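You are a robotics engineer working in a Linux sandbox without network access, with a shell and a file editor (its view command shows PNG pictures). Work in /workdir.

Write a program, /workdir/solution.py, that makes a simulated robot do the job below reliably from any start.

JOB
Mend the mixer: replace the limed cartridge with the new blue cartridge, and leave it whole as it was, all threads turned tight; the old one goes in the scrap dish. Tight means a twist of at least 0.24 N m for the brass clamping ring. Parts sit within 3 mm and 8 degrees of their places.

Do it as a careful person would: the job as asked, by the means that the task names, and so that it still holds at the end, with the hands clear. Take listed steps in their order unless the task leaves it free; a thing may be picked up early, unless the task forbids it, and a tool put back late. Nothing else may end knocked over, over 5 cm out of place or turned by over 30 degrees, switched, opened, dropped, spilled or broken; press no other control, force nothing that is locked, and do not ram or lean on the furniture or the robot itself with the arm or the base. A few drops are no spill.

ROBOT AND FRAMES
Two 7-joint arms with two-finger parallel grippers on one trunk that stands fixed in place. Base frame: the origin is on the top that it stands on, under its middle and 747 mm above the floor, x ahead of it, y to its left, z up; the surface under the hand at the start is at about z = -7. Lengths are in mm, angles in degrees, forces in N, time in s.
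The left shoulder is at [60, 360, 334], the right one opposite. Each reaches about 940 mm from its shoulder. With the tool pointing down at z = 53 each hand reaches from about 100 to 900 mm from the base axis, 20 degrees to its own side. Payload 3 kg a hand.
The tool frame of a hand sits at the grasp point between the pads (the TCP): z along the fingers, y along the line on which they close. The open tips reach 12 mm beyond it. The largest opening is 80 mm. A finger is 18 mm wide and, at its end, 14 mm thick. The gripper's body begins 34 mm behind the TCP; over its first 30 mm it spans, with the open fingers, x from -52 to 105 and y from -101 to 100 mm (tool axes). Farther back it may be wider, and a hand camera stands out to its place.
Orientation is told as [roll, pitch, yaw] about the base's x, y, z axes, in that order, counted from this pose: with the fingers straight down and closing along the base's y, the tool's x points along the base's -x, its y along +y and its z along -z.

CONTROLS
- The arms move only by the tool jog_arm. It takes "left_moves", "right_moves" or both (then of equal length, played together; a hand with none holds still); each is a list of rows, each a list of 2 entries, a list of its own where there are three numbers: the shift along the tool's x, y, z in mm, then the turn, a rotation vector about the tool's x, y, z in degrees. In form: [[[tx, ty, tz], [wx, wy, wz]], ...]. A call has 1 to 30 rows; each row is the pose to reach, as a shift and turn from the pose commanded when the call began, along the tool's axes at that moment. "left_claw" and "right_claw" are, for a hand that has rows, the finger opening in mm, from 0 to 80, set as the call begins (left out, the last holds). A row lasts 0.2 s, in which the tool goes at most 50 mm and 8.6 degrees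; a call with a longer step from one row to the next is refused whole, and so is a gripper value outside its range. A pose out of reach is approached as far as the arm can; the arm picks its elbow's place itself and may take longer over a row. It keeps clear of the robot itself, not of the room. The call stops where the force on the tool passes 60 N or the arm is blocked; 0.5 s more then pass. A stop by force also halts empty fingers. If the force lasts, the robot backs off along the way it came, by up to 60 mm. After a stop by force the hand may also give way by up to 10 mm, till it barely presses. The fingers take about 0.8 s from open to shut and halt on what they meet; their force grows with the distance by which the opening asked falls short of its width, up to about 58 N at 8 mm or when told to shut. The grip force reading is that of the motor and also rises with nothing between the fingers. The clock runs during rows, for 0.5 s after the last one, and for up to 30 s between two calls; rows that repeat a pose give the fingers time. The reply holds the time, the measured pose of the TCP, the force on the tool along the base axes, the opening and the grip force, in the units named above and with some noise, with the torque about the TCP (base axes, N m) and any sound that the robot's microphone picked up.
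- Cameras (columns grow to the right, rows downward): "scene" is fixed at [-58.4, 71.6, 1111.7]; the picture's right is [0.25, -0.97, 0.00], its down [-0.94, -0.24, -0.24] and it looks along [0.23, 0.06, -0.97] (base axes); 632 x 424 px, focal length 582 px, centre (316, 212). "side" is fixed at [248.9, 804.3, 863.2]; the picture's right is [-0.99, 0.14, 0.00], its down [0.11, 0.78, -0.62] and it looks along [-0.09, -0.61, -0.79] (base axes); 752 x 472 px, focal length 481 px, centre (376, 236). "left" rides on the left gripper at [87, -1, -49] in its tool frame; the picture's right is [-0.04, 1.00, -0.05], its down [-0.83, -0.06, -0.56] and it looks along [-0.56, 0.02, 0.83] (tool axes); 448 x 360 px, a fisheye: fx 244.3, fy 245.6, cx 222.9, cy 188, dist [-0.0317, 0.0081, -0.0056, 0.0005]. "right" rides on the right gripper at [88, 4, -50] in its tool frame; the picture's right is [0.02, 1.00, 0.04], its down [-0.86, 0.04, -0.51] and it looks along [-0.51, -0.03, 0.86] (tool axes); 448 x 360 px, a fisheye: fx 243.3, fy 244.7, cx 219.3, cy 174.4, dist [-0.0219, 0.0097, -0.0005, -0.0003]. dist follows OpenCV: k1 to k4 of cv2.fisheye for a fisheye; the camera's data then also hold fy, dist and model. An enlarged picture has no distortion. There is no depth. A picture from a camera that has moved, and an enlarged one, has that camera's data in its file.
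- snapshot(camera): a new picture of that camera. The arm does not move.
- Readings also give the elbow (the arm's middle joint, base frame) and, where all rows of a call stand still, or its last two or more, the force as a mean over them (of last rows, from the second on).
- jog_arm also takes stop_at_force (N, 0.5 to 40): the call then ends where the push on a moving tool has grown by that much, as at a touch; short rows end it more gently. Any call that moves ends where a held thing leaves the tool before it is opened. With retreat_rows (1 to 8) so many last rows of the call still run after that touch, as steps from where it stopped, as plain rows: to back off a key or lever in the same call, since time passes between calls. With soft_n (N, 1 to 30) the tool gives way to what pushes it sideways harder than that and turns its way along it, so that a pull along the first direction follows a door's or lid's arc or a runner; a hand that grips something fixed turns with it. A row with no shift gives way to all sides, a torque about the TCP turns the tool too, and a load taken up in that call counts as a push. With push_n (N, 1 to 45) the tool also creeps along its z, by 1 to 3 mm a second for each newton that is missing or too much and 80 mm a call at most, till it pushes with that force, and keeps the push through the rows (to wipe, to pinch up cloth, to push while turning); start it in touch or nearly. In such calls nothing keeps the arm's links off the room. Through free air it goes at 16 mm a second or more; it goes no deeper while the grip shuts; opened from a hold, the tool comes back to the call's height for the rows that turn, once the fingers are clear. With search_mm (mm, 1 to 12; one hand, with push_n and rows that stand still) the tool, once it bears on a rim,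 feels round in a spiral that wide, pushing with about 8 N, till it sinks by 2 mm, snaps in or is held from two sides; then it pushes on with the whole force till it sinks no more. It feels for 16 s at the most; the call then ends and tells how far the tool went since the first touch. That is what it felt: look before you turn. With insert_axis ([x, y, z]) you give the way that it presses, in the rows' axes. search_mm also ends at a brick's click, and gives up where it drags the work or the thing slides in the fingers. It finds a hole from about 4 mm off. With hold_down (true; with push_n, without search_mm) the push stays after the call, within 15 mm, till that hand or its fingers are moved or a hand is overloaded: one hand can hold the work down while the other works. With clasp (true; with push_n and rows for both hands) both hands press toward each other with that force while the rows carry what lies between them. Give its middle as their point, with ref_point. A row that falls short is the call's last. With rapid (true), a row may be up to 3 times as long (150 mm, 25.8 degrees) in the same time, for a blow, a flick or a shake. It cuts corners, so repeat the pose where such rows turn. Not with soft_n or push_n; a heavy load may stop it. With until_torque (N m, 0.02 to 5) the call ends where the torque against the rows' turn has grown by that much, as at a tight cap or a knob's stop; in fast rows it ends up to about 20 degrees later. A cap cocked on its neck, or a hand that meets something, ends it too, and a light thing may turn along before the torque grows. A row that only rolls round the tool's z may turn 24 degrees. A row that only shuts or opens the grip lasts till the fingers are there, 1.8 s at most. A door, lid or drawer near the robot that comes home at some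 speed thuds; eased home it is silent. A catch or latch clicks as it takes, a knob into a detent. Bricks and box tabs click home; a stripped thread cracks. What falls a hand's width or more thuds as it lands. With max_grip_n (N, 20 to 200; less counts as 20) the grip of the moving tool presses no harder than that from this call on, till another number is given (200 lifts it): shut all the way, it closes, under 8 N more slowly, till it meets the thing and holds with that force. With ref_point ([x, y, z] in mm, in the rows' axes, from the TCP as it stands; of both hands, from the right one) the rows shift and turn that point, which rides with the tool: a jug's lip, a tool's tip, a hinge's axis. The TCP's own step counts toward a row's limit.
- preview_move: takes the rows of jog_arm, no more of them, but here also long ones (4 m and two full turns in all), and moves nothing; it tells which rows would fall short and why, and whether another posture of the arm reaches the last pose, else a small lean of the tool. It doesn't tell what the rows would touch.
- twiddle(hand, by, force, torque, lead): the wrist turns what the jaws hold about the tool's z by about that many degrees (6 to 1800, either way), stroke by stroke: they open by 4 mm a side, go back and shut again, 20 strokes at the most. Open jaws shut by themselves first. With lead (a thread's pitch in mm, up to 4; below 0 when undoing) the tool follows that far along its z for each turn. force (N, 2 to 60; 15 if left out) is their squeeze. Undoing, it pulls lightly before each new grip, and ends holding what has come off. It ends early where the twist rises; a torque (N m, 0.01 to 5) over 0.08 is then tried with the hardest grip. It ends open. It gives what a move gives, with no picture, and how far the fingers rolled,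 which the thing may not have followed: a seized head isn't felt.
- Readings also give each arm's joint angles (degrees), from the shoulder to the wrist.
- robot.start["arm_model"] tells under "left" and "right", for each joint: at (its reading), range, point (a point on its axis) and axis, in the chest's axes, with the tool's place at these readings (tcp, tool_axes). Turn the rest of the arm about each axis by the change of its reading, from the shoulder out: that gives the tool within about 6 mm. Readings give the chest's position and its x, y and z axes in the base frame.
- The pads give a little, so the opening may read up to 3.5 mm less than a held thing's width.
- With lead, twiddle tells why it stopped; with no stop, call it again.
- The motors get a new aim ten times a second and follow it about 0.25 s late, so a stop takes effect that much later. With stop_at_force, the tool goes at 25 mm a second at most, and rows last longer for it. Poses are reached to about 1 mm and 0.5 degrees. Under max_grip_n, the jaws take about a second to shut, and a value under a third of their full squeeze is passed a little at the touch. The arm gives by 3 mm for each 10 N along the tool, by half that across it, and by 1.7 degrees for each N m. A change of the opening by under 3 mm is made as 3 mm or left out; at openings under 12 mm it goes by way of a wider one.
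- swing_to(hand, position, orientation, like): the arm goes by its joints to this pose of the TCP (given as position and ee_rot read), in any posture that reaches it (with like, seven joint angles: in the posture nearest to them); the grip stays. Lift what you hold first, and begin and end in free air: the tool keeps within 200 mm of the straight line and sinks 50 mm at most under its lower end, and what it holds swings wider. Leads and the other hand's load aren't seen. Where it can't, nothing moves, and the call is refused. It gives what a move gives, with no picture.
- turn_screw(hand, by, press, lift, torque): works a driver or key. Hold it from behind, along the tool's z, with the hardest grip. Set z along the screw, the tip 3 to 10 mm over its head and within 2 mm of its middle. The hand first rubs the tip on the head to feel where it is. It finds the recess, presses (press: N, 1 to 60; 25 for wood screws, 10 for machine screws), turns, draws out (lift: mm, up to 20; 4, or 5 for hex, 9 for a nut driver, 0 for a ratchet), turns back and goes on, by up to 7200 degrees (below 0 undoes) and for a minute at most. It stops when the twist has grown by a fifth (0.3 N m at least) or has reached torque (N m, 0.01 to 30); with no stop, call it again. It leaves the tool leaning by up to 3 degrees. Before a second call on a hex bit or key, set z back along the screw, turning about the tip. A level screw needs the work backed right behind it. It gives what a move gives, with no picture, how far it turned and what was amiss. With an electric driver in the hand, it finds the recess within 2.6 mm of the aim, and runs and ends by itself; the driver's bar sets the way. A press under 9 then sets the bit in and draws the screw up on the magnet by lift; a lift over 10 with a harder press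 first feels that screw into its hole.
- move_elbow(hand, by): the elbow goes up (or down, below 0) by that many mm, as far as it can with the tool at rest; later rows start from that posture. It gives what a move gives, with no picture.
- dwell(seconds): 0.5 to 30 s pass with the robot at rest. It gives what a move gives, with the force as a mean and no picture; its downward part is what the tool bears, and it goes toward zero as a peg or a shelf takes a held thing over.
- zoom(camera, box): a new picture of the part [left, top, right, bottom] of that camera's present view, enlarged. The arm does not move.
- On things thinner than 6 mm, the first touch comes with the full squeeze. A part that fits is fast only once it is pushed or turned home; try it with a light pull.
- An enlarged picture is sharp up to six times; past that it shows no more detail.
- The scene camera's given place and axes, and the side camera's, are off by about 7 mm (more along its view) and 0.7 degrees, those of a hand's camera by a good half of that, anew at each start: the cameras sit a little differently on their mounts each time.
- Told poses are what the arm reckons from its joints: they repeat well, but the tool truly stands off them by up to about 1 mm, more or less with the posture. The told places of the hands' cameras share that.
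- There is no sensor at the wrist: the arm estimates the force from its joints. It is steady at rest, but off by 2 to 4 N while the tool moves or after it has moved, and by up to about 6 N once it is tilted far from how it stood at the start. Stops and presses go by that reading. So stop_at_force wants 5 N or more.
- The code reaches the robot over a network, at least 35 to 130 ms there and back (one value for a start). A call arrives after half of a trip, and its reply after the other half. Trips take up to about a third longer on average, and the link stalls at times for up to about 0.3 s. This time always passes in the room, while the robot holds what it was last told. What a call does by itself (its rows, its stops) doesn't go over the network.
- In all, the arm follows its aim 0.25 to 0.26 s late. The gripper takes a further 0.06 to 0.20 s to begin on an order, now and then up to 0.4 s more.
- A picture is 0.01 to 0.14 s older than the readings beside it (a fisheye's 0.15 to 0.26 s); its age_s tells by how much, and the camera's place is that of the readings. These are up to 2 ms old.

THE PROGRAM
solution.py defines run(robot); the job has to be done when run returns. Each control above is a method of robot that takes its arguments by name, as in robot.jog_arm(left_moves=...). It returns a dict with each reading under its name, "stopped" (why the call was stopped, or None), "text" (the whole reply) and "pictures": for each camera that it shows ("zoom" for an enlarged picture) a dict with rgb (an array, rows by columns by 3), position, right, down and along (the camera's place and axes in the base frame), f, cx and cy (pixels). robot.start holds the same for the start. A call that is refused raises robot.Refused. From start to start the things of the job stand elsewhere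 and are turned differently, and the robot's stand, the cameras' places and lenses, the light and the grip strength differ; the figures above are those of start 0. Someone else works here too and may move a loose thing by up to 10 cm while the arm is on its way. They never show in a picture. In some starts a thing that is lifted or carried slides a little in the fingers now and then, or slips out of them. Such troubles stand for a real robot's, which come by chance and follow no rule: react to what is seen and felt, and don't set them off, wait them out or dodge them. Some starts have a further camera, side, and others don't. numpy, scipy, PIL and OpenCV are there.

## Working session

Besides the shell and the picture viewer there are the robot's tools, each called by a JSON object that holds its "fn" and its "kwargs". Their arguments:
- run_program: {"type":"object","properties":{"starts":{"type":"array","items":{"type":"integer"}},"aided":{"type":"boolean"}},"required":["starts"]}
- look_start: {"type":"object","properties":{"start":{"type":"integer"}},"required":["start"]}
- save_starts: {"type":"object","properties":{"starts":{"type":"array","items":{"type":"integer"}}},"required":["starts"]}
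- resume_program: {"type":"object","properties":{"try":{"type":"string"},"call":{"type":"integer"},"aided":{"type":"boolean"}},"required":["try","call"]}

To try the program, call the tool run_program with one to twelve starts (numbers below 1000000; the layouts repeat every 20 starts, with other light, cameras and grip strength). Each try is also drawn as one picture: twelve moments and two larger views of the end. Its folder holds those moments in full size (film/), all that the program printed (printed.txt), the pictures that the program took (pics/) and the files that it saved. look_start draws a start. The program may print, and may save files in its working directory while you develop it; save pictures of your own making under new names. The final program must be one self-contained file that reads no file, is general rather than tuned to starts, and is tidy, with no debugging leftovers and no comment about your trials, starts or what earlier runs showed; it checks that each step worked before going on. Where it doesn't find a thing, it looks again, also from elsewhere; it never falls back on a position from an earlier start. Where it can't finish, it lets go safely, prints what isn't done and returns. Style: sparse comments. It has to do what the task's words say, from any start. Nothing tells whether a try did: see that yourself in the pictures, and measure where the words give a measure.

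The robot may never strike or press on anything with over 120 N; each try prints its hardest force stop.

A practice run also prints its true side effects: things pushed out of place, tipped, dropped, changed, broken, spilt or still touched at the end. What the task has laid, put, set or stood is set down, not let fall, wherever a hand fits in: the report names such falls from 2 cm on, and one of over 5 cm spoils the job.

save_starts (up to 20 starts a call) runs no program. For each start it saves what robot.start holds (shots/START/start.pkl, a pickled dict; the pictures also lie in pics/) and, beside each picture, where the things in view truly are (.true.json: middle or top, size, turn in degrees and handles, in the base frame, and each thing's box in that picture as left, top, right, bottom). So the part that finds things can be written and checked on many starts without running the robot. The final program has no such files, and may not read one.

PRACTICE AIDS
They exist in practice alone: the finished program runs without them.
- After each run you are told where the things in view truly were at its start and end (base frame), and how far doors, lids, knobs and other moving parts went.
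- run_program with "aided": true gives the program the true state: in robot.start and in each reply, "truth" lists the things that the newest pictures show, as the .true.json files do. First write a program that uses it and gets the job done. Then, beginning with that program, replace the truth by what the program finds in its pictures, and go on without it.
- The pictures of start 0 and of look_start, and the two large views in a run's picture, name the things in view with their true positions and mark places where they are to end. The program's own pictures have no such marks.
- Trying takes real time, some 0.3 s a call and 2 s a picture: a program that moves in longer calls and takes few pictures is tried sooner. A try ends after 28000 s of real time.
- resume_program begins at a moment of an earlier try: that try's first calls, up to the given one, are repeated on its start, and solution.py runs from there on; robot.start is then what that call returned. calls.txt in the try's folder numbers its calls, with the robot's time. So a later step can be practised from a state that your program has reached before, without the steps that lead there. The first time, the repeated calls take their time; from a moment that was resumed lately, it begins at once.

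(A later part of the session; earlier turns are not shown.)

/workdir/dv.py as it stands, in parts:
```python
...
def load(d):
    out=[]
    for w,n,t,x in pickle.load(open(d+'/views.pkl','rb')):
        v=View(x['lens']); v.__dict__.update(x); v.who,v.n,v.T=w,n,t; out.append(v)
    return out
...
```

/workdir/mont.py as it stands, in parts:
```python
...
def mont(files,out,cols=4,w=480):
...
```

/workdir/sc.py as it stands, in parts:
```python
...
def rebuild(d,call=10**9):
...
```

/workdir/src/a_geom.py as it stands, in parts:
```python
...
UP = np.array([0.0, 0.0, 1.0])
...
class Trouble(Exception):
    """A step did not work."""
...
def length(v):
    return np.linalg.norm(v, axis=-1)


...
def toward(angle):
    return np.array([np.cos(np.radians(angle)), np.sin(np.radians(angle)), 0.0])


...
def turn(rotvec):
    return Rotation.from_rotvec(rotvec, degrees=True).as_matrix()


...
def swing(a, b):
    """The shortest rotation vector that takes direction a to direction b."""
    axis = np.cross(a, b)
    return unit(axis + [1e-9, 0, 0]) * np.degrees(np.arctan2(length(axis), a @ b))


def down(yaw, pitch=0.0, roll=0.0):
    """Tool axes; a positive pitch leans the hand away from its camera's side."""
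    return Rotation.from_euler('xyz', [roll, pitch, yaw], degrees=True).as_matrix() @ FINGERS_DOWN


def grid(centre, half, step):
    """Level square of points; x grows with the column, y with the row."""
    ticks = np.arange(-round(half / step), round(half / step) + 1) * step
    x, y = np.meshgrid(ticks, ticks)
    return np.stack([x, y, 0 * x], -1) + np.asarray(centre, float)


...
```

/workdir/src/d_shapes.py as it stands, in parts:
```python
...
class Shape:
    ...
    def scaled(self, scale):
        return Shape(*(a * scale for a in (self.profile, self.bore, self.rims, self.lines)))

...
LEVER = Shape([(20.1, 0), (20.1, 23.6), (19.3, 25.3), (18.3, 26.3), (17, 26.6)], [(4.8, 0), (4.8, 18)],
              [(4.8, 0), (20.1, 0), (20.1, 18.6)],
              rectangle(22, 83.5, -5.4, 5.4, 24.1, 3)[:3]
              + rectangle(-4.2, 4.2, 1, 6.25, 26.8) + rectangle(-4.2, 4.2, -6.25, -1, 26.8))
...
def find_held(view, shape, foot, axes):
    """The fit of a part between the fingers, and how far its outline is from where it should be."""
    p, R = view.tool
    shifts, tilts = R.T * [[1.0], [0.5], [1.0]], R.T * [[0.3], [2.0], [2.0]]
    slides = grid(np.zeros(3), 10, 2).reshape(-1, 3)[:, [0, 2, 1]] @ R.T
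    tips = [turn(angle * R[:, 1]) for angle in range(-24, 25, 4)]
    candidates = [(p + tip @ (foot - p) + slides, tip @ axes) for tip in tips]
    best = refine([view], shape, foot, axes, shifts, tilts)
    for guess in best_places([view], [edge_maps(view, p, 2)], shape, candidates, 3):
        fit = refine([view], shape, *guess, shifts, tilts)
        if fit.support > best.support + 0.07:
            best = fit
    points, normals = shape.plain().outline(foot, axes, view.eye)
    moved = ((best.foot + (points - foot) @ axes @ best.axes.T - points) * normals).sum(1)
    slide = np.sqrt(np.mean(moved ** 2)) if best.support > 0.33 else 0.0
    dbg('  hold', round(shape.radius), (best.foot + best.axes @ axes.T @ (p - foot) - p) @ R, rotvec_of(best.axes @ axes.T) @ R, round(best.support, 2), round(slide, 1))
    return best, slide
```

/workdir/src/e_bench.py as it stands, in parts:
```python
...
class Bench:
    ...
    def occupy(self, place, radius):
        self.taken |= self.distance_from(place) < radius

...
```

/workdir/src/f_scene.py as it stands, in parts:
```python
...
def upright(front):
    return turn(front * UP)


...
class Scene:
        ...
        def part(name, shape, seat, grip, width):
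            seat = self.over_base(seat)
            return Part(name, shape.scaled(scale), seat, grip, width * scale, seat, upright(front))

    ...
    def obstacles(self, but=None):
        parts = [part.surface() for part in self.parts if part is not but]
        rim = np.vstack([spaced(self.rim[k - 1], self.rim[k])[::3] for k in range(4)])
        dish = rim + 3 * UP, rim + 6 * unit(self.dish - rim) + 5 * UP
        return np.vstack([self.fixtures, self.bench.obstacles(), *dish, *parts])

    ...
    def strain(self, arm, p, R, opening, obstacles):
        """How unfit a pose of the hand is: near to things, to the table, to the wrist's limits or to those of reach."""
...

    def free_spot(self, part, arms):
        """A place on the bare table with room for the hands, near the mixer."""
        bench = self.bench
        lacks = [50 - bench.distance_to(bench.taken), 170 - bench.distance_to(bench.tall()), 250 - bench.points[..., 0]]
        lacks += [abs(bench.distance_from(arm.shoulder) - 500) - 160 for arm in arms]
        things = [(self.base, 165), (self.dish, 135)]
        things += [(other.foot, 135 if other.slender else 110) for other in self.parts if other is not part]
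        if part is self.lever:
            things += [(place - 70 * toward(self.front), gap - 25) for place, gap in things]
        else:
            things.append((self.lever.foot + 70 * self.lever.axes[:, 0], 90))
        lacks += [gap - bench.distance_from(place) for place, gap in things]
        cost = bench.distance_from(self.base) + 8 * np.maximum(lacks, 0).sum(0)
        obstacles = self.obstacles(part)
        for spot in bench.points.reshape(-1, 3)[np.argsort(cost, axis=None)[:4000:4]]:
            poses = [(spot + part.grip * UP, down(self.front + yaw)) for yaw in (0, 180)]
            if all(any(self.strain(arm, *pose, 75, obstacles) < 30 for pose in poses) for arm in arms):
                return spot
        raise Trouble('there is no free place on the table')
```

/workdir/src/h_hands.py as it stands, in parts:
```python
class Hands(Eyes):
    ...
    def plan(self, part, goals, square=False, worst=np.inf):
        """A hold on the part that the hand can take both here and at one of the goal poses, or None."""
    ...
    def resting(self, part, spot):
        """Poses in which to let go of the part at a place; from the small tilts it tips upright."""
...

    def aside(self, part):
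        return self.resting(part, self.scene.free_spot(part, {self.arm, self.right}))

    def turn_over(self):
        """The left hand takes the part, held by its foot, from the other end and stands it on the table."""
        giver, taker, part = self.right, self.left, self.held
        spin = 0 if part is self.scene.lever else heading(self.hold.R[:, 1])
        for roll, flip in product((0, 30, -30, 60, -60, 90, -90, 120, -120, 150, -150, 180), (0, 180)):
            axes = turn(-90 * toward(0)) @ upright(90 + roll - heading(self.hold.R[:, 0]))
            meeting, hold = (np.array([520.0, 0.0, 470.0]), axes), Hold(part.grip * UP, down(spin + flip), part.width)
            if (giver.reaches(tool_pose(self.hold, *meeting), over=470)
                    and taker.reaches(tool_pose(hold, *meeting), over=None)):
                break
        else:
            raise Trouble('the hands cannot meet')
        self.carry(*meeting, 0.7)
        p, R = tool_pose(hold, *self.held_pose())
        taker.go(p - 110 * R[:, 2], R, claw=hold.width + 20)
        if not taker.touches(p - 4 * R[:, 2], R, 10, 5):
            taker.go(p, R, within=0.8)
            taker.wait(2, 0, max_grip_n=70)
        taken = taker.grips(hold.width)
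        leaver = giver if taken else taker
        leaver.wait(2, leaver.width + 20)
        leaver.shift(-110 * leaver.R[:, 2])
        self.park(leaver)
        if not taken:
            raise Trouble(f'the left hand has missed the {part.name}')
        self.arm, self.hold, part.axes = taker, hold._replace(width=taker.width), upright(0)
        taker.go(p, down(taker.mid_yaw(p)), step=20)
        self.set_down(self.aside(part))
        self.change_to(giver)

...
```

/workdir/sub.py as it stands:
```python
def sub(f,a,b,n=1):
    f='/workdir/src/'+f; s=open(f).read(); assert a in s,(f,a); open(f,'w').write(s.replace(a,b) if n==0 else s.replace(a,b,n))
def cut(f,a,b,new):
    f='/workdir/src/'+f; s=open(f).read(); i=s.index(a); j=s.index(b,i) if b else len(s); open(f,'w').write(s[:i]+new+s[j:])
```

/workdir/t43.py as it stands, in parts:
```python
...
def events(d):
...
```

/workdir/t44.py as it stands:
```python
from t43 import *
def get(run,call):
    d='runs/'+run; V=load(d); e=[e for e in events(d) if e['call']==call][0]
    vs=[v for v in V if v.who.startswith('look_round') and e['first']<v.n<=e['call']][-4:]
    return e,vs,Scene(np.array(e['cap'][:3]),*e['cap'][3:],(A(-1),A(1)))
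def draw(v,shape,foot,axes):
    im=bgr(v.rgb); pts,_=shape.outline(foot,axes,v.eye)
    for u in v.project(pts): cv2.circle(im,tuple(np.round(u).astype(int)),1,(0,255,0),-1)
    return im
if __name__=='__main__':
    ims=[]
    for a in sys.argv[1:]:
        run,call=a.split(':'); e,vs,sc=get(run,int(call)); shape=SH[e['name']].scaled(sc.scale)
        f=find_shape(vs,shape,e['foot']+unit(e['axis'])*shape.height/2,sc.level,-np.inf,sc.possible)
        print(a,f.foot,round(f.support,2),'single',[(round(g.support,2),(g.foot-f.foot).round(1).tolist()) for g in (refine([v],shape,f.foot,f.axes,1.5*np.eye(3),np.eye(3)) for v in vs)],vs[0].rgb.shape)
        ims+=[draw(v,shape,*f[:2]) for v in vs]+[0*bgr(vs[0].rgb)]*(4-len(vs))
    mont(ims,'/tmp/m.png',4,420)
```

{"fn": "run_program", "kwargs": {"starts": [150,151,152,153,154,155,156,157,158,159,160,161], "aided": true}}

```text
start 150: the program ran to its end; ended at 529 s after 362 calls; force stops 0; side effects: none; picture: runs/072_start150/film.png
truly, at the start (base frame, mm): blue cartridge middle [248.0, 99.0, 30.0], turned 16.0 degrees; chrome shroud middle [303.0, -49.0, 105.0], turned -75.0 degrees; mixer lever middle [274.0, -57.0, 135.0], turned -75.0 degrees; scrap dish top [216.0, -171.0, -1.0], turned -74.0 degrees; basin mixer leaflet middle [461.0, 413.0, 139.0], turned -82.0 degrees
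truly, at the end (base frame, mm): blue cartridge middle [302.0, -49.0, 105.0], turned -77.0 degrees; chrome shroud middle [303.0, -49.0, 105.0], turned -75.0 degrees; mixer lever middle [273.0, -56.0, 135.0], turned -77.0 degrees; limed cartridge middle [215.0, -176.0, 34.0], turned 59.0 degrees; scrap dish top [216.0, -171.0, -1.0], turned -74.0 degrees
The mixer is mended, and the limed cartridge is in the scrap dish.
DONE
calls 362 time 529.4

start 151: the program ran to its end; ended at 589 s after 377 calls; force stops 0; side effects: none; picture: runs/072_start151/film.png
truly, at the start (base frame, mm): blue cartridge middle [162.0, -100.0, 33.0], turned -84.0 degrees; chrome shroud middle [288.0, 96.0, 113.0], turned -89.0 degrees; mixer lever middle [255.0, 95.0, 145.0], turned -89.0 degrees; scrap dish top [319.0, -75.0, 0.0], turned -92.0 degrees; basin mixer leaflet middle [572.0, 296.0, 138.0], turned -103.0 degrees
truly, at the end (base frame, mm): chrome shroud middle [288.0, 96.0, 113.0], turned -89.0 degrees; mixer lever middle [255.0, 94.0, 145.0], turned -87.0 degrees; limed cartridge middle [317.0, -75.0, 37.0], turned -88.0 degrees; scrap dish top [319.0, -75.0, 0.0], turned -92.0 degrees
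The mixer is mended, and the limed cartridge is in the scrap dish.
DONE
calls 377 time 588.7

start 152: the program ran to its end; ended at 614 s after 399 calls; force stops 0; side effects: none; picture: runs/072_start152/film.png
truly, at the start (base frame, mm): blue cartridge middle [313.0, -82.0, 25.0], turned -164.0 degrees; chrome shroud middle [284.0, 53.0, 101.0], turned -76.0 degrees; mixer lever middle [253.0, 46.0, 132.0], turned -76.0 degrees; scrap dish top [131.0, -165.0, -6.0], turned -118.0 degrees; basin mixer leaflet middle [595.0, 315.0, 132.0], turned -79.0 degrees
truly, at the end (base frame, mm): blue cartridge middle [282.0, 53.0, 101.0], turned -76.0 degrees; chrome shroud middle [284.0, 53.0, 101.0], turned -76.0 degrees; mixer lever middle [254.0, 46.0, 132.0], turned -76.0 degrees; limed cartridge middle [130.0, -165.0, 29.0], turned -29.0 degrees; scrap dish top [131.0, -165.0, -6.0], turned -118.0 degrees
The mixer is mended, and the limed cartridge is in the scrap dish.
DONE
calls 399 time 614.0

start 153: the program ran to its end; ended at 617 s after 401 calls; force stops 0; side effects: none; picture: runs/072_start153/film.png
truly, at the start (base frame, mm): blue cartridge middle [358.0, 74.0, 37.0], turned 122.0 degrees; chrome shroud middle [293.0, 169.0, 121.0], turned -102.0 degrees; mixer lever middle [260.0, 177.0, 155.0], turned -102.0 degrees; scrap dish top [241.0, -4.0, 2.0], turned -136.0 degrees; basin mixer leaflet middle [615.0, 369.0, 138.0], turned -88.0 degrees; red scrap dish middle [241.0, -4.0, 9.0], turned -136.0 degrees
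truly, at the end (base frame, mm): blue cartridge middle [292.0, 170.0, 121.0], turned -103.0 degrees; chrome shroud middle [293.0, 169.0, 121.0], turned -102.0 degrees; mixer lever middle [260.0, 176.0, 155.0], turned -102.0 degrees; limed cartridge middle [241.0, -4.0, 41.0], turned -89.0 degrees; scrap dish top [242.0, -3.0, 2.0], turned -136.0 degrees
The mixer is mended, and the limed cartridge is in the scrap dish.
DONE
calls 401 time 617.2

start 154: the program ran to its end; ended at 719 s after 443 calls; force stops 0; side effects: none; picture: runs/072_start154/film.png
truly, at the start (base frame, mm): blue cartridge middle [246.0, 14.0, 31.0], turned 141.0 degrees; chrome shroud middle [249.0, 159.0, 110.0], turned -78.0 degrees; mixer lever middle [218.0, 152.0, 141.0], turned -78.0 degrees; scrap dish top [141.0, -28.0, -1.0], turned -2.0 degrees; basin mixer leaflet middle [484.0, 434.0, 134.0], turned -82.0 degrees
truly, at the end (base frame, mm): blue cartridge middle [247.0, 158.0, 110.0], turned -78.0 degrees; chrome shroud middle [249.0, 159.0, 110.0], turned -78.0 degrees; mixer lever middle [218.0, 151.0, 141.0], turned -77.0 degrees; limed cartridge middle [143.0, -30.0, 35.0], turned 33.0 degrees; scrap dish top [141.0, -28.0, -1.0], turned -2.0 degrees
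! step: the right hand was stopped in row 15 (right hand): the held thing left the tool; the commanded pose is now the measured one
The mixer is mended, and the limed cartridge is in the scrap dish.
DONE
calls 443 time 718.6

start 155: the program ran to its end; ended at 572 s after 365 calls; force stops 0; side effects: none; picture: runs/072_start155/film.png
truly, at the start (base frame, mm): blue cartridge middle [244.0, 222.0, 34.0], turned -56.0 degrees; chrome shroud middle [302.0, 143.0, 113.0], turned -85.0 degrees; mixer lever middle [270.0, 140.0, 146.0], turned -85.0 degrees; scrap dish top [128.0, -185.0, 1.0], turned -125.0 degrees; basin mixer leaflet middle [570.0, 455.0, 134.0], turned -80.0 degrees
truly, at the end (base frame, mm): blue cartridge middle [301.0, 143.0, 114.0], turned -85.0 degrees; chrome shroud middle [302.0, 143.0, 113.0], turned -84.0 degrees; mixer lever middle [270.0, 140.0, 146.0], turned -85.0 degrees; limed cartridge middle [126.0, -186.0, 38.0], turned -60.0 degrees; scrap dish top [128.0, -184.0, 1.0], turned -125.0 degrees
The mixer is mended, and the limed cartridge is in the scrap dish.
DONE
calls 365 time 571.8

start 156: the program ran to its end; ended at 829 s after 470 calls; force stops 0; side effects: none; picture: runs/072_start156/film.png
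truly, at the start (base frame, mm): blue cartridge middle [216.0, -183.0, 35.0], turned -141.0 degrees; chrome shroud middle [294.0, 3.0, 118.0], turned -83.0 degrees; mixer lever middle [260.0, -1.0, 151.0], turned -83.0 degrees; scrap dish top [114.0, -98.0, 1.0], turned -179.0 degrees; basin mixer leaflet middle [550.0, 327.0, 122.0], turned -62.0 degrees
truly, at the end (base frame, mm): blue cartridge middle [292.0, 3.0, 118.0], turned -83.0 degrees; chrome shroud middle [294.0, 3.0, 118.0], turned -83.0 degrees; mixer lever middle [260.0, -1.0, 151.0], turned -83.0 degrees; limed cartridge middle [113.0, -98.0, 39.0], turned -88.0 degrees; scrap dish top [114.0, -98.0, 1.0], turned -179.0 degrees
! step: the fingers have missed the ring
The mixer is mended, and the limed cartridge is in the scrap dish.
DONE
calls 470 time 829.3

start 157: the program ran to its end; ended at 688 s after 383 calls; force stops 1, the hardest at 60 N; side effects: none; picture: runs/072_start157/film.png
truly, at the start (base frame, mm): blue cartridge middle [391.0, -10.0, 35.0], turned -31.0 degrees; chrome shroud middle [250.0, 28.0, 110.0], turned -76.0 degrees; mixer lever middle [220.0, 21.0, 141.0], turned -76.0 degrees; scrap dish top [226.0, -147.0, 3.0], turned -54.0 degrees; basin mixer leaflet middle [508.0, 320.0, 140.0], turned -85.0 degrees
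truly, at the end (base frame, mm): blue cartridge middle [248.0, 28.0, 110.0], turned -75.0 degrees; chrome shroud middle [250.0, 28.0, 110.0], turned -77.0 degrees; mixer lever middle [220.0, 21.0, 141.0], turned -77.0 degrees; limed cartridge middle [225.0, -147.0, 38.0], turned -88.0 degrees; scrap dish top [226.0, -147.0, 3.0], turned -54.0 degrees
The mixer is mended, and the limed cartridge is in the scrap dish.
DONE
calls 383 time 687.5

start 158: the program ran to its end; ended at 691 s after 440 calls; force stops 0; side effects: none; picture: runs/072_start158/film.png
truly, at the start (base frame, mm): blue cartridge middle [315.0, 83.0, 35.0], turned 138.0 degrees; chrome shroud middle [234.0, 79.0, 119.0], turned -80.0 degrees; mixer lever middle [201.0, 73.0, 152.0], turned -80.0 degrees; scrap dish top [208.0, -132.0, 1.0], turned -32.0 degrees; basin mixer leaflet middle [460.0, 337.0, 137.0], turned -77.0 degrees
truly, at the end (base frame, mm): blue cartridge middle [233.0, 79.0, 119.0], turned -79.0 degrees; chrome shroud middle [234.0, 79.0, 119.0], turned -80.0 degrees; mixer lever middle [201.0, 73.0, 152.0], turned -80.0 degrees; limed cartridge middle [210.0, -131.0, 39.0], turned -87.0 degrees; scrap dish top [208.0, -132.0, 1.0], turned -32.0 degrees
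! step: the ring has moved
The mixer is mended, and the limed cartridge is in the scrap dish.
DONE
calls 440 time 691.2

start 159: the program ran to its end; ended at 2446 s after 1152 calls; force stops 0; side effects: none; picture: runs/072_start159/film.png
truly, at the start (base frame, mm): blue cartridge middle [153.0, 62.0, 32.0], turned -121.0 degrees; chrome shroud middle [310.0, 47.0, 116.0], turned -83.0 degrees; mixer lever middle [275.0, 43.0, 151.0], turned -83.0 degrees; scrap dish top [412.0, -185.0, -3.0], turned -77.0 degrees; basin mixer leaflet middle [556.0, 479.0, 135.0], turned -83.0 degrees; red scrap dish middle [412.0, -185.0, 4.0], turned -77.0 degrees
truly, at the end (base frame, mm): blue cartridge middle [255.0, 269.0, 8.0], turned 60.0 degrees; brass clamping ring middle [295.0, -115.0, 0.0], turned 68.0 degrees; chrome shroud middle [475.0, 50.0, 6.0], turned -90.0 degrees; mixer lever middle [425.0, -65.0, 7.0], turned -84.0 degrees; limed cartridge middle [409.0, -184.0, 36.0], turned -119.0 degrees; scrap dish top [412.0, -185.0, -3.0], turned -77.0 degrees
! step: something is under the lever
! step: the right hand was stopped in row 11 (right hand): the held thing left the tool; the commanded pose is now the measured one
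! step: there is no good hold on the blue cartridge
! step: there is no good hold on the blue cartridge
! step: there is no good hold on the blue cartridge
! step: there is no good hold on the blue cartridge
! step: there is no good hold on the blue cartridge
Stopped because there is no good hold on the blue cartridge. Not done: put in the blue cartridge; screw the clamping ring tight; put on the shroud; put on the lever; see that the limed cartridge is still in the dish.
TROUBLE
calls 1152 time 2445.8

start 160: the program ran to its end; ended at 609 s after 426 calls; force stops 0; side effects: none; picture: runs/072_start160/film.png
truly, at the start (base frame, mm): blue cartridge middle [252.0, 161.0, 33.0], turned -74.0 degrees; chrome shroud middle [199.0, 77.0, 119.0], turned -77.0 degrees; mixer lever middle [165.0, 69.0, 153.0], turned -77.0 degrees; scrap dish top [76.0, -139.0, -3.0], turned 12.0 degrees; basin mixer leaflet middle [474.0, 401.0, 122.0], turned -86.0 degrees
truly, at the end (base frame, mm): blue cartridge middle [197.0, 77.0, 119.0], turned -77.0 degrees; chrome shroud middle [199.0, 77.0, 119.0], turned -77.0 degrees; mixer lever middle [165.0, 69.0, 153.0], turned -77.0 degrees; limed cartridge middle [74.0, -140.0, 37.0], turned -30.0 degrees; scrap dish top [76.0, -138.0, -3.0], turned 13.0 degrees
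The mixer is mended, and the limed cartridge is in the scrap dish.
DONE
calls 426 time 608.8

start 161: the program ran to its end; ended at 660 s after 420 calls; force stops 0; side effects: none; picture: runs/072_start161/film.png
truly, at the start (base frame, mm): blue cartridge middle [325.0, 117.0, 29.0], turned -107.0 degrees; chrome shroud middle [260.0, 152.0, 105.0], turned -80.0 degrees; mixer lever middle [230.0, 147.0, 135.0], turned -80.0 degrees; scrap dish top [151.0, -195.0, -2.0], turned -88.0 degrees; basin mixer leaflet middle [580.0, 387.0, 126.0], turned -78.0 degrees
truly, at the end (base frame, mm): blue cartridge middle [259.0, 152.0, 105.0], turned -82.0 degrees; chrome shroud middle [260.0, 152.0, 105.0], turned -80.0 degrees; mixer lever middle [230.0, 147.0, 135.0], turned -82.0 degrees; limed cartridge middle [147.0, -196.0, 33.0], turned -59.0 degrees; scrap dish top [151.0, -195.0, -2.0], turned -88.0 degrees
! step: the shroud has moved
The mixer is mended, and the limed cartridge is in the scrap dish.
DONE
calls 420 time 660.4
```

```bash
cd /workdir && cp -r src /tmp/src_072; python3 ev.py 072_start159 "" 34; grep -n "passed its limit" runs/072_start157/log.txt | cut -c1-200; grep -n -B8 "missed the ring" runs/072_start156/log.txt | sed 's/ q\[[^]]*\] / /'| cut -c1-190; grep -n -B22 "under the lever" runs/072_start159/log.txt | sed 's/ q\[[^]]*\] / /'| cut -c1-170
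```

```text
== 072_start159
43/40 plan lever 0 slants [0, 0] tilt 0 [260 205 11] [0 0 16]
73/57 set 18
74/57 ! something is under lever
110/82 locate lever [459 -61 -6.7] [0 0 1] 0.55 T [425 -65 7] y-84 t0
113/84 plan shroud 5 slants [0, 0] tilt 0 [475 50 13] [0 0 19]
151/108 plan ring 0 slants [0, 0] tilt 0 [295 -115 11] [0 0 17]
230/177 plan limed 0 slants [0, 0] tilt 0 [408 -188 60] [0 0 62]
273/208 locate limed [410 -185 -2.9] [0 0 1] 0.52 T [409 -184 36] y-119 t0
289/222 locate blue [154 60 -6.4] [0 0 1] 0.49 T 
304/235 plan blue 150 slants [0, 0] tilt 0 [255 270 65] [0 0 71] (11 sh)
344/264 locate blue [254 270 -6.3] [0 0 1] 0.52 T [253 272 32] y-122 t0
348/266 plan blue 1 slants [0, 0] tilt 0 [309 47 140] [0 0 62]
363/275 ! right hand was stopped in row 11 (right hand): held thing left tool; commanded pose is now measured one
386/296 locate blue [271 132 6.6] [-1 0 -0] 0.53 T [234 132 8] y89 t90
391/300 plan blue 285 slants [27, 27] tilt 90 [272 269 22] [-15 -8 24]
432/329 locate blue [288 250 5.4] [-0.9 0.5 0] 0.55 T [255 268 8] y61 t90
436/332 plan blue 185 slants [0, 0] tilt 90 [229 270 9] [-2 0 65]
475/362 locate blue [290 249 6.3] [-0.9 0.5 -0] 0.52 T [257 268 8] y60 t90
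479/365 plan blue 185 slants [1, 0] tilt 90 [229 270 9] [-2 0 65]
522/397 locate blue [288 250 6] [-0.9 0.5 -0] 0.55 T [255 269 8] y60 t90
526/400 plan blue 185 slants [0, 0] tilt 90 [229 270 9] [-2 0 65]
568/430 locate blue [288 250 5.9] [-0.9 0.5 0] 0.57 T [255 269 8] y60 t90
572/433 plan blue 185 slants [0, 0] tilt 90 [229 270 9] [-2 0 65]
599/449 ! there is no good hold on blue
617/466 locate blue [288 250 6] [-0.9 0.5 -0] 0.55 T [255 269 8] y60 t90
621/469 plan blue 185 slants [0, 0] tilt 90 [229 270 9] [-2 0 65]
669/503 locate blue [288 250 6.3] [-0.9 0.5 -0] 0.56 T [255 269 8] y60 t90
673/506 plan blue 185 slants [0, 0] tilt 90 [229 270 9] [-2 0 65]
714/535 locate blue [289 251 5.8] [-0.9 0.5 -0] 0.57 T [256 269 8] y60 t90
718/538 plan blue 185 slants [0, 0] tilt 90 [229 270 9] [-2 0 65]
759/569 locate blue [289 250 6.2] [-0.9 0.5 -0] 0.56 T [256 269 8] y60 t90
763/572 plan blue 185 slants [0, 0] tilt 90 [229 270 9] [-2 0 65]
805/604 locate blue [288 250 6.1] [-0.9 0.5 -0] 0.55 T [255 269 8] y60 t90
809/607 plan blue 185 slants [0, 0] tilt 90 [229 270 9] [-2 0 65]
   ... 69 1553/1152 TROUBLE
101:72 lower<set_down<put_aside<take_off jog_arm r t103.9 {'stop_at_force': 7.0} p[365.9, -144.5, 16.5] [0.1, -0.1, -14.6] F[-2.1, 0.2, -1.5] Tz0.18 w43.8/62.1 q[26, 20, 4, 157, -22, 3, 66] stopped in
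374-285 take<pick_up<fetch<put_on zoom
375-####   still ring [ 0.3  0.  -0.1] 0.66
376-286 take<pick_up<fetch<put_on jog_arm r t459.9 {'stop_at_force': 12} p[348.8, -165.8, 17.1] [0.3, -0.2, 164.8] F[-1.2, 0.1, 2.1] Tz-0.03 w55.9/0.1  
377-        T brass clamping ring [273.0, -199.0, 3.0] y-120.0 t0 z[-3.0, 10.0]
378-287 take<pick_up<fetch<put_on jog_arm r t460.9  p[348.8, -165.9, 13.3] [0.3, -0.2, 164.8] F[-0.9, 0.0, 1.9] Tz-0.07 w55.9/0.0  
379-288 take<pick_up<fetch<put_on jog_arm r t461.6  p[348.7, -165.9, 13.3] [0.3, -0.2, 164.8] F[-0.9, 0.1, 2.0] Tz-0.06 w55.9/0.1  
380-289 take<pick_up<fetch<put_on jog_arm r t462.4  p[349.1, -165.3, 12.2] [0.0, 0.0, 165.2] F[-0.6, -0.4, 1.6] Tz0.08 w55.9/0.2  
381-290 close<take<pick_up<fetch jog_arm r t464.0 {'max_grip_n': 70, 'right_claw': 0.0} p[349.1, -165.5, 13.1] [0.0, 0.0, 165.1] F[-1.6, 0.0, 0.6] Tz-0.1 w0.0/35.7  
382:#### ! step: the fingers have missed the ring
52-####   loose lever 6 1.2 pop
53-48 lift_clear<pick_up<lift_for<put_aside jog_arm r t60.4  p[309.8, 47.3, 188.3] [-0.2, 0.3, 7.3] F[1.5, -0.8, -2.3] Tz-0.06 w39.0/50.6  
54-        T mixer lever [275.0, 44.0, 166.0] y-84.0 t1 z[152.0, 180.0]
55-49 check_hold<lift_clear<pick_up<lift_for zoom
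56-####   hold 20 [-1.2 -0.3  2.4] [-0.   0.6 -0.9] 0.32 0.0
57-50 easiest<set_down<put_aside<take_off preview_move right every row is in reach
58-51 travel<carry<set_down<put_aside jog_arm r t64.8  p[260.4, 204.7, 40.3] [0.0, 0.1, 7.3] F[0.5, -2.2, -2.3] Tz0.1 w39.0/50.4  
59-        T mixer lever [226.0, 201.0, 18.0] y-84.0 t1 z[4.0, 32.0]
60-52 check_hold<carry<set_down<put_aside zoom
61-        T mixer lever [226.0, 201.0, 18.0] y-84.0 t1 z[4.0, 33.0]
62-####   hold 20 [-10.7   0.1   3. ] [-0.2 18.2  0.3] 0.44 4.8
63-53 carry<set_down<put_aside<take_off jog_arm r t67.0  p[249.5, 203.7, 40.6] [0.2, -18.1, 7.4] F[1.2, -2.4, 0.3] Tz0.29 w39.0/50.5  
64-        T mixer lever [223.0, 201.0, 9.0] y-84.0 t19 z[-22.0, 39.0]
65-54 lower<set_down<put_aside<take_off jog_arm r t68.5 {'stop_at_force': 10.0} p[249.6, 204.0, 32.1] [0.2, -18.1, 7.5] F[0.7, -0.8, -0.7] Tz0.14 w39.3/50.6 stopped in ro
66-        T mixer lever [220.0, 201.0, 9.0] y-84.0 t3 z[-8.0, 26.0]
67-55 lower<set_down<put_aside<take_off jog_arm r t70.3 {'stop_at_force': 10.0} p[249.9, 203.3, 28.4] [-0.1, -18.3, 7.8] F[1.2, -1.4, 0.1] Tz0.11 w39.0/50.1 stopped in ro
68-        T mixer lever [219.0, 200.0, 7.0] y-84.0 t0 z[-7.0, 21.0]
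69-56 lower<set_down<put_aside<take_off jog_arm r t71.7 {'stop_at_force': 10.0} p[248.8, 203.9, 28.4] [-0.1, -18.2, 7.9] F[0.6, 0.4, 1.5] Tz0.06 w39.0/50.7 stopped in row
70-        T mixer lever [218.0, 201.0, 7.0] y-84.0 t0 z[-7.0, 21.0]
71-57 lower<set_down<put_aside<take_off jog_arm r t73.0 {'stop_at_force': 10.0} p[249.5, 203.7, 28.4] [-0.2, -18.3, 7.9] F[0.6, -0.8, 1.2] Tz0.15 w39.0/50.5 stopped in ro
72-        T mixer lever [219.0, 200.0, 7.0] y-84.0 t0 z[-7.0, 21.0]
73-####   set 18.6
74:#### ! step: something is under the lever
```

View /workdir/runs/072_start159/film.png

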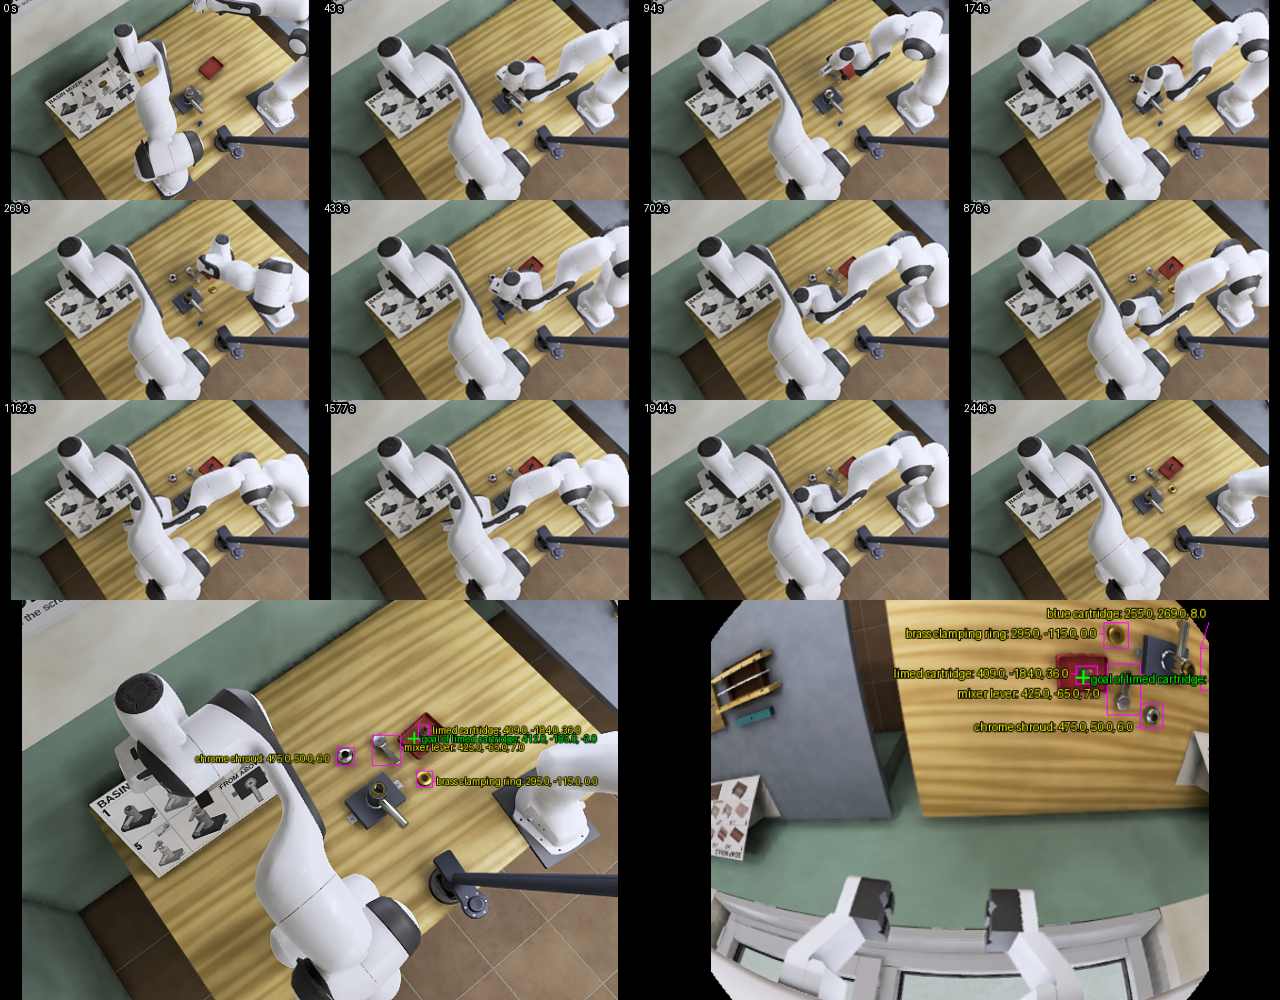

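```bash
cd /workdir && cat > /tmp/p.py <<'EOF'
import sys; sys.path.insert(0,'/workdir')
from sub import *
sub('f_scene.py','''    def free_spot(self, part, arms):
        """A place on the bare table with room for the hands, near the mixer."""''','''    def free_spots(self, part, arms, count):
        """Places on the bare table with room for the hands, the nearest to the mixer first."""''')
cut('f_scene.py',"        obstacles = self.obstacles(part)\n        for spot in",None,'''        obstacles, spots = self.obstacles(part), []
        for spot in bench.points.reshape(-1, 3)[np.argsort(cost, axis=None)[:6000:4]]:
            if len(spots) < count and all(length(spot - other) > 120 for other in spots):
                poses = [(spot + part.grip * UP, down(self.front + yaw)) for yaw in (0, 180)]
                if all(any(self.strain(arm, *pose, 75, obstacles) < 30 for pose in poses) for arm in arms):
                    spots.append(spot)
        if not spots:
            raise Trouble('there is no free place on the table')
        return spots
''')
cut('h_hands.py',"    def aside(self, part):","    def turn_over(",'''    def aside(self, part):
        """Poses at a free place. A fallen part gets several places, and is not laid down again where it lies."""
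        spots = self.scene.free_spots(part, {self.arm, self.right}, 3 if part.fallen else 1)
        goals = [goal for spot in spots for goal in self.resting(part, spot)]
        return [(foot, axes) for foot, axes in goals if axes[2, 2] > 0.7 or length(foot - part.foot) > 90] or goals

''')
sub('d_shapes.py',"slides = grid(np.zeros(3), 10, 2).reshape(-1, 3)[:, [0, 2, 1]] @ R.T","slides = np.array(list(product(range(-10, 11, 2), [0], range(-10, 25, 2)))) @ R.T")
EOF
python3 /tmp/p.py; cat > t47.py <<'EOF'
from t44 import *
import dv
dv.dbg=print
ims=[]
for run,calls,spin in (('072_start159',(49,52),0),('069_start133',(47,50),180)):
    d='runs/'+run; V=load(d); s=events(d)[0]['cap'][4]; sh=LEVER.scaled(s)
    for v in V:
        if v.n in calls:
            p,R=v.tool; axes=R@down(spin+180).T; f,sl=find_held(v,sh,p-axes@(16.5*UP),axes); print(run,v.n,f.foot,v.T['mixer lever']['foot_top_z'],v.T['mixer lever']['tilt']); ims.append(draw(v,sh,*f[:2]))
mont(ims,'/tmp/m.png',4,400)
h,sc,arm,V=rebuild('072_start159',330); arm.relax=lambda:0; arm.reaches=lambda *a,**k:True; h.right=arm
sc.bench.occupy(np.array([260,205,0.]),20)
p=sc.new; p.foot=np.array([288,250,6.]); p.axes=turn(swing(UP,toward(151)))@upright(151)
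print(np.round(sc.free_spots(p,{arm},3))); t=time.time(); h.plan(p,h.aside(p)); print(time.time()-t)
EOF
python3 t47.py; sh lg.sh 072_start157 92 104 220
```

```text
  hold 20 [-0.2  -0.08 19.26] [ 0.22 -0.44  2.22] 0.62 11.8
072_start159 49 [309.91  47.13 152.59] [152.0, 180.0] 1
  hold 20 [-0.16 -0.08 19.47] [ 0.26 -2.8   1.23] 0.55 11.9
072_start159 52 [261.31 204.59   4.5 ] [4.0, 33.0] 1
  hold 20 [-2.13  0.19 17.62] [-0.07 10.84  0.51] 0.68 10.3
069_start133 47 [294.53 168.86 159.41] [143.0, 190.0] 10
  hold 20 [-1.81  0.14 17.24] [-0.06 11.13  1.58] 0.62 10.2
069_start133 50 [415.24 -59.4   14.79] [11.0, 58.0] 11
[[ 255.  270.   -6.]
 [ 570.   -5.   -6.]
 [ 545. -130.   -6.]]
plan blue cartridge 74 slants [6, 84] tilt 0 [ 547. -131.   59.] [-3. -0. 65.]
1.955197811126709
####   hold 23 [ 0.6 -0.4 -0.3] [ 0.  -0.3  0. ] 0.6 0.3
68 easiest<set_down<put_aside<take_off preview_move right every row is in reach
69 travel<carry<set_down<put_aside  t98.6  p[365.7, -144.7, 46.3] [0.1, -0.1, -14.6] F[-0.8, -0.1, -0.4] Tz0.21 w43.8/61.7  
        T chrome shroud [366.0, -145.0, 40.0] y-120.0 t0 z[29.0, 51.0]
70 check_hold<carry<set_down<put_aside zoom
        T chrome shroud [366.0, -145.0, 40.0] y-120.0 t0 z[29.0, 52.0]
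####   hold 23 [ 0.2 -0.4 -0.4] [-0.  -0.4 -0. ] 0.65 0.3
71 lower<set_down<put_aside<take_off  t101.2 {'stop_at_force': 10.0} p[365.2, -144.7, 25.7] [0.1, -0.1, -14.6] F[-1.1, 0.3, -0.8] Tz0.19 w43.8/62.4  
        T chrome shroud [366.0, -145.0, 20.0] y-120.0 t0 z[9.0, 31.0]
72 lower<set_down<put_aside<take_off  t103.9 {'stop_at_force': 7.0} p[365.9, -144.5, 16.5] [0.1, -0.1, -14.6] F[-2.1, 0.2, -1.5] Tz0.18 w43.8/62.1 STOP: the force on the tool passed its limit at 60 N (the readings are fr
        T chrome shroud [366.0, -145.0, 11.0] y-120.0 t0 z[0.0, 22.0]
73 lower<set_down<put_aside<take_off  t105.2 {'stop_at_force': 7.0} p[365.9, -144.4, 16.4] [0.1, -0.1, -14.6] F[0.0, 1.7, 0.2] Tz0.15 w43.8/60.8 STOP: the force on the tool changed by as much as was asked; the commanded 
####   set 0.4
```

View /tmp/m.png

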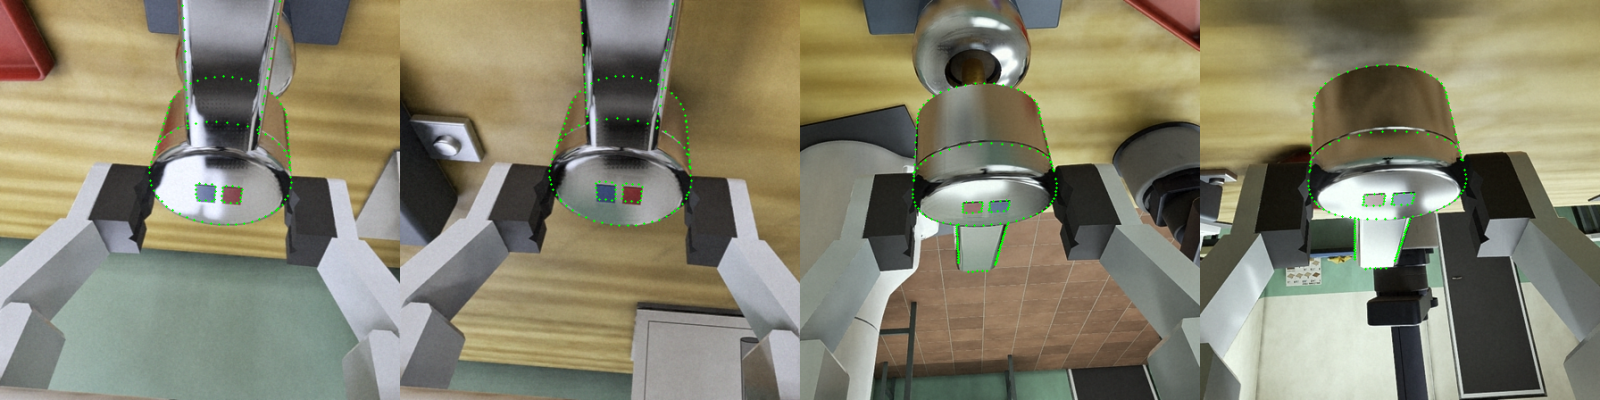

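```bash
cd /workdir && ls && sh b.sh && wc -l solution.py && cat b.sh rep.sh && ls runs | tail -15
```

```text
__pycache__
b.sh
ba.py
base.py
dv.py
e.py
e_drop.py
e_drop2.py
e_mini.py
e_next.py
e_offsets.py
ev.py
exp_lib.py
final.py
last.sh
lg.sh
mont.py
pics
rep.sh
runs
sc.py
shots
show.py
solution.py
src
start0
sub.py
t1.py
t10.py
t11.py
t12.py
t13.py
t14.py
t15.py
t2.py
t3.py
t30.py
t31.py
t32.py
t33.py
t34.py
t35.py
t36.py
t37.py
t38.py
t39.py
t4.py
t40.py
t41.py
t42.py
t43.py
t44.py
t45.py
t46.py
t47.py
t5.py
t6.py
t7.py
t8.py
t9.py
t_marks.py
1723 solution.py
cd /workdir; cat src/[a-y]_*.py $1 src/z_dev.py > solution.py; python3 -m py_compile solution.py
# rep.sh pattern [run]: grep the dbg lines of the last batch
n=${2:-$(ls runs | tail -1 | cut -d_ -f1)}
for d in $(ls -d runs/${n}_* | sort -t t -k3 -n); do echo "== ${d##*/}: $(grep -E "^#### +($1)" $d/log.txt | cut -c6-170 | tr -s ' ' | tr '\n' '|')"; done
071_start140
071_start141
071_start143
072_start150
072_start151
072_start152
072_start153
072_start154
072_start155
072_start156
072_start157
072_start158
072_start159
072_start160
072_start161
```

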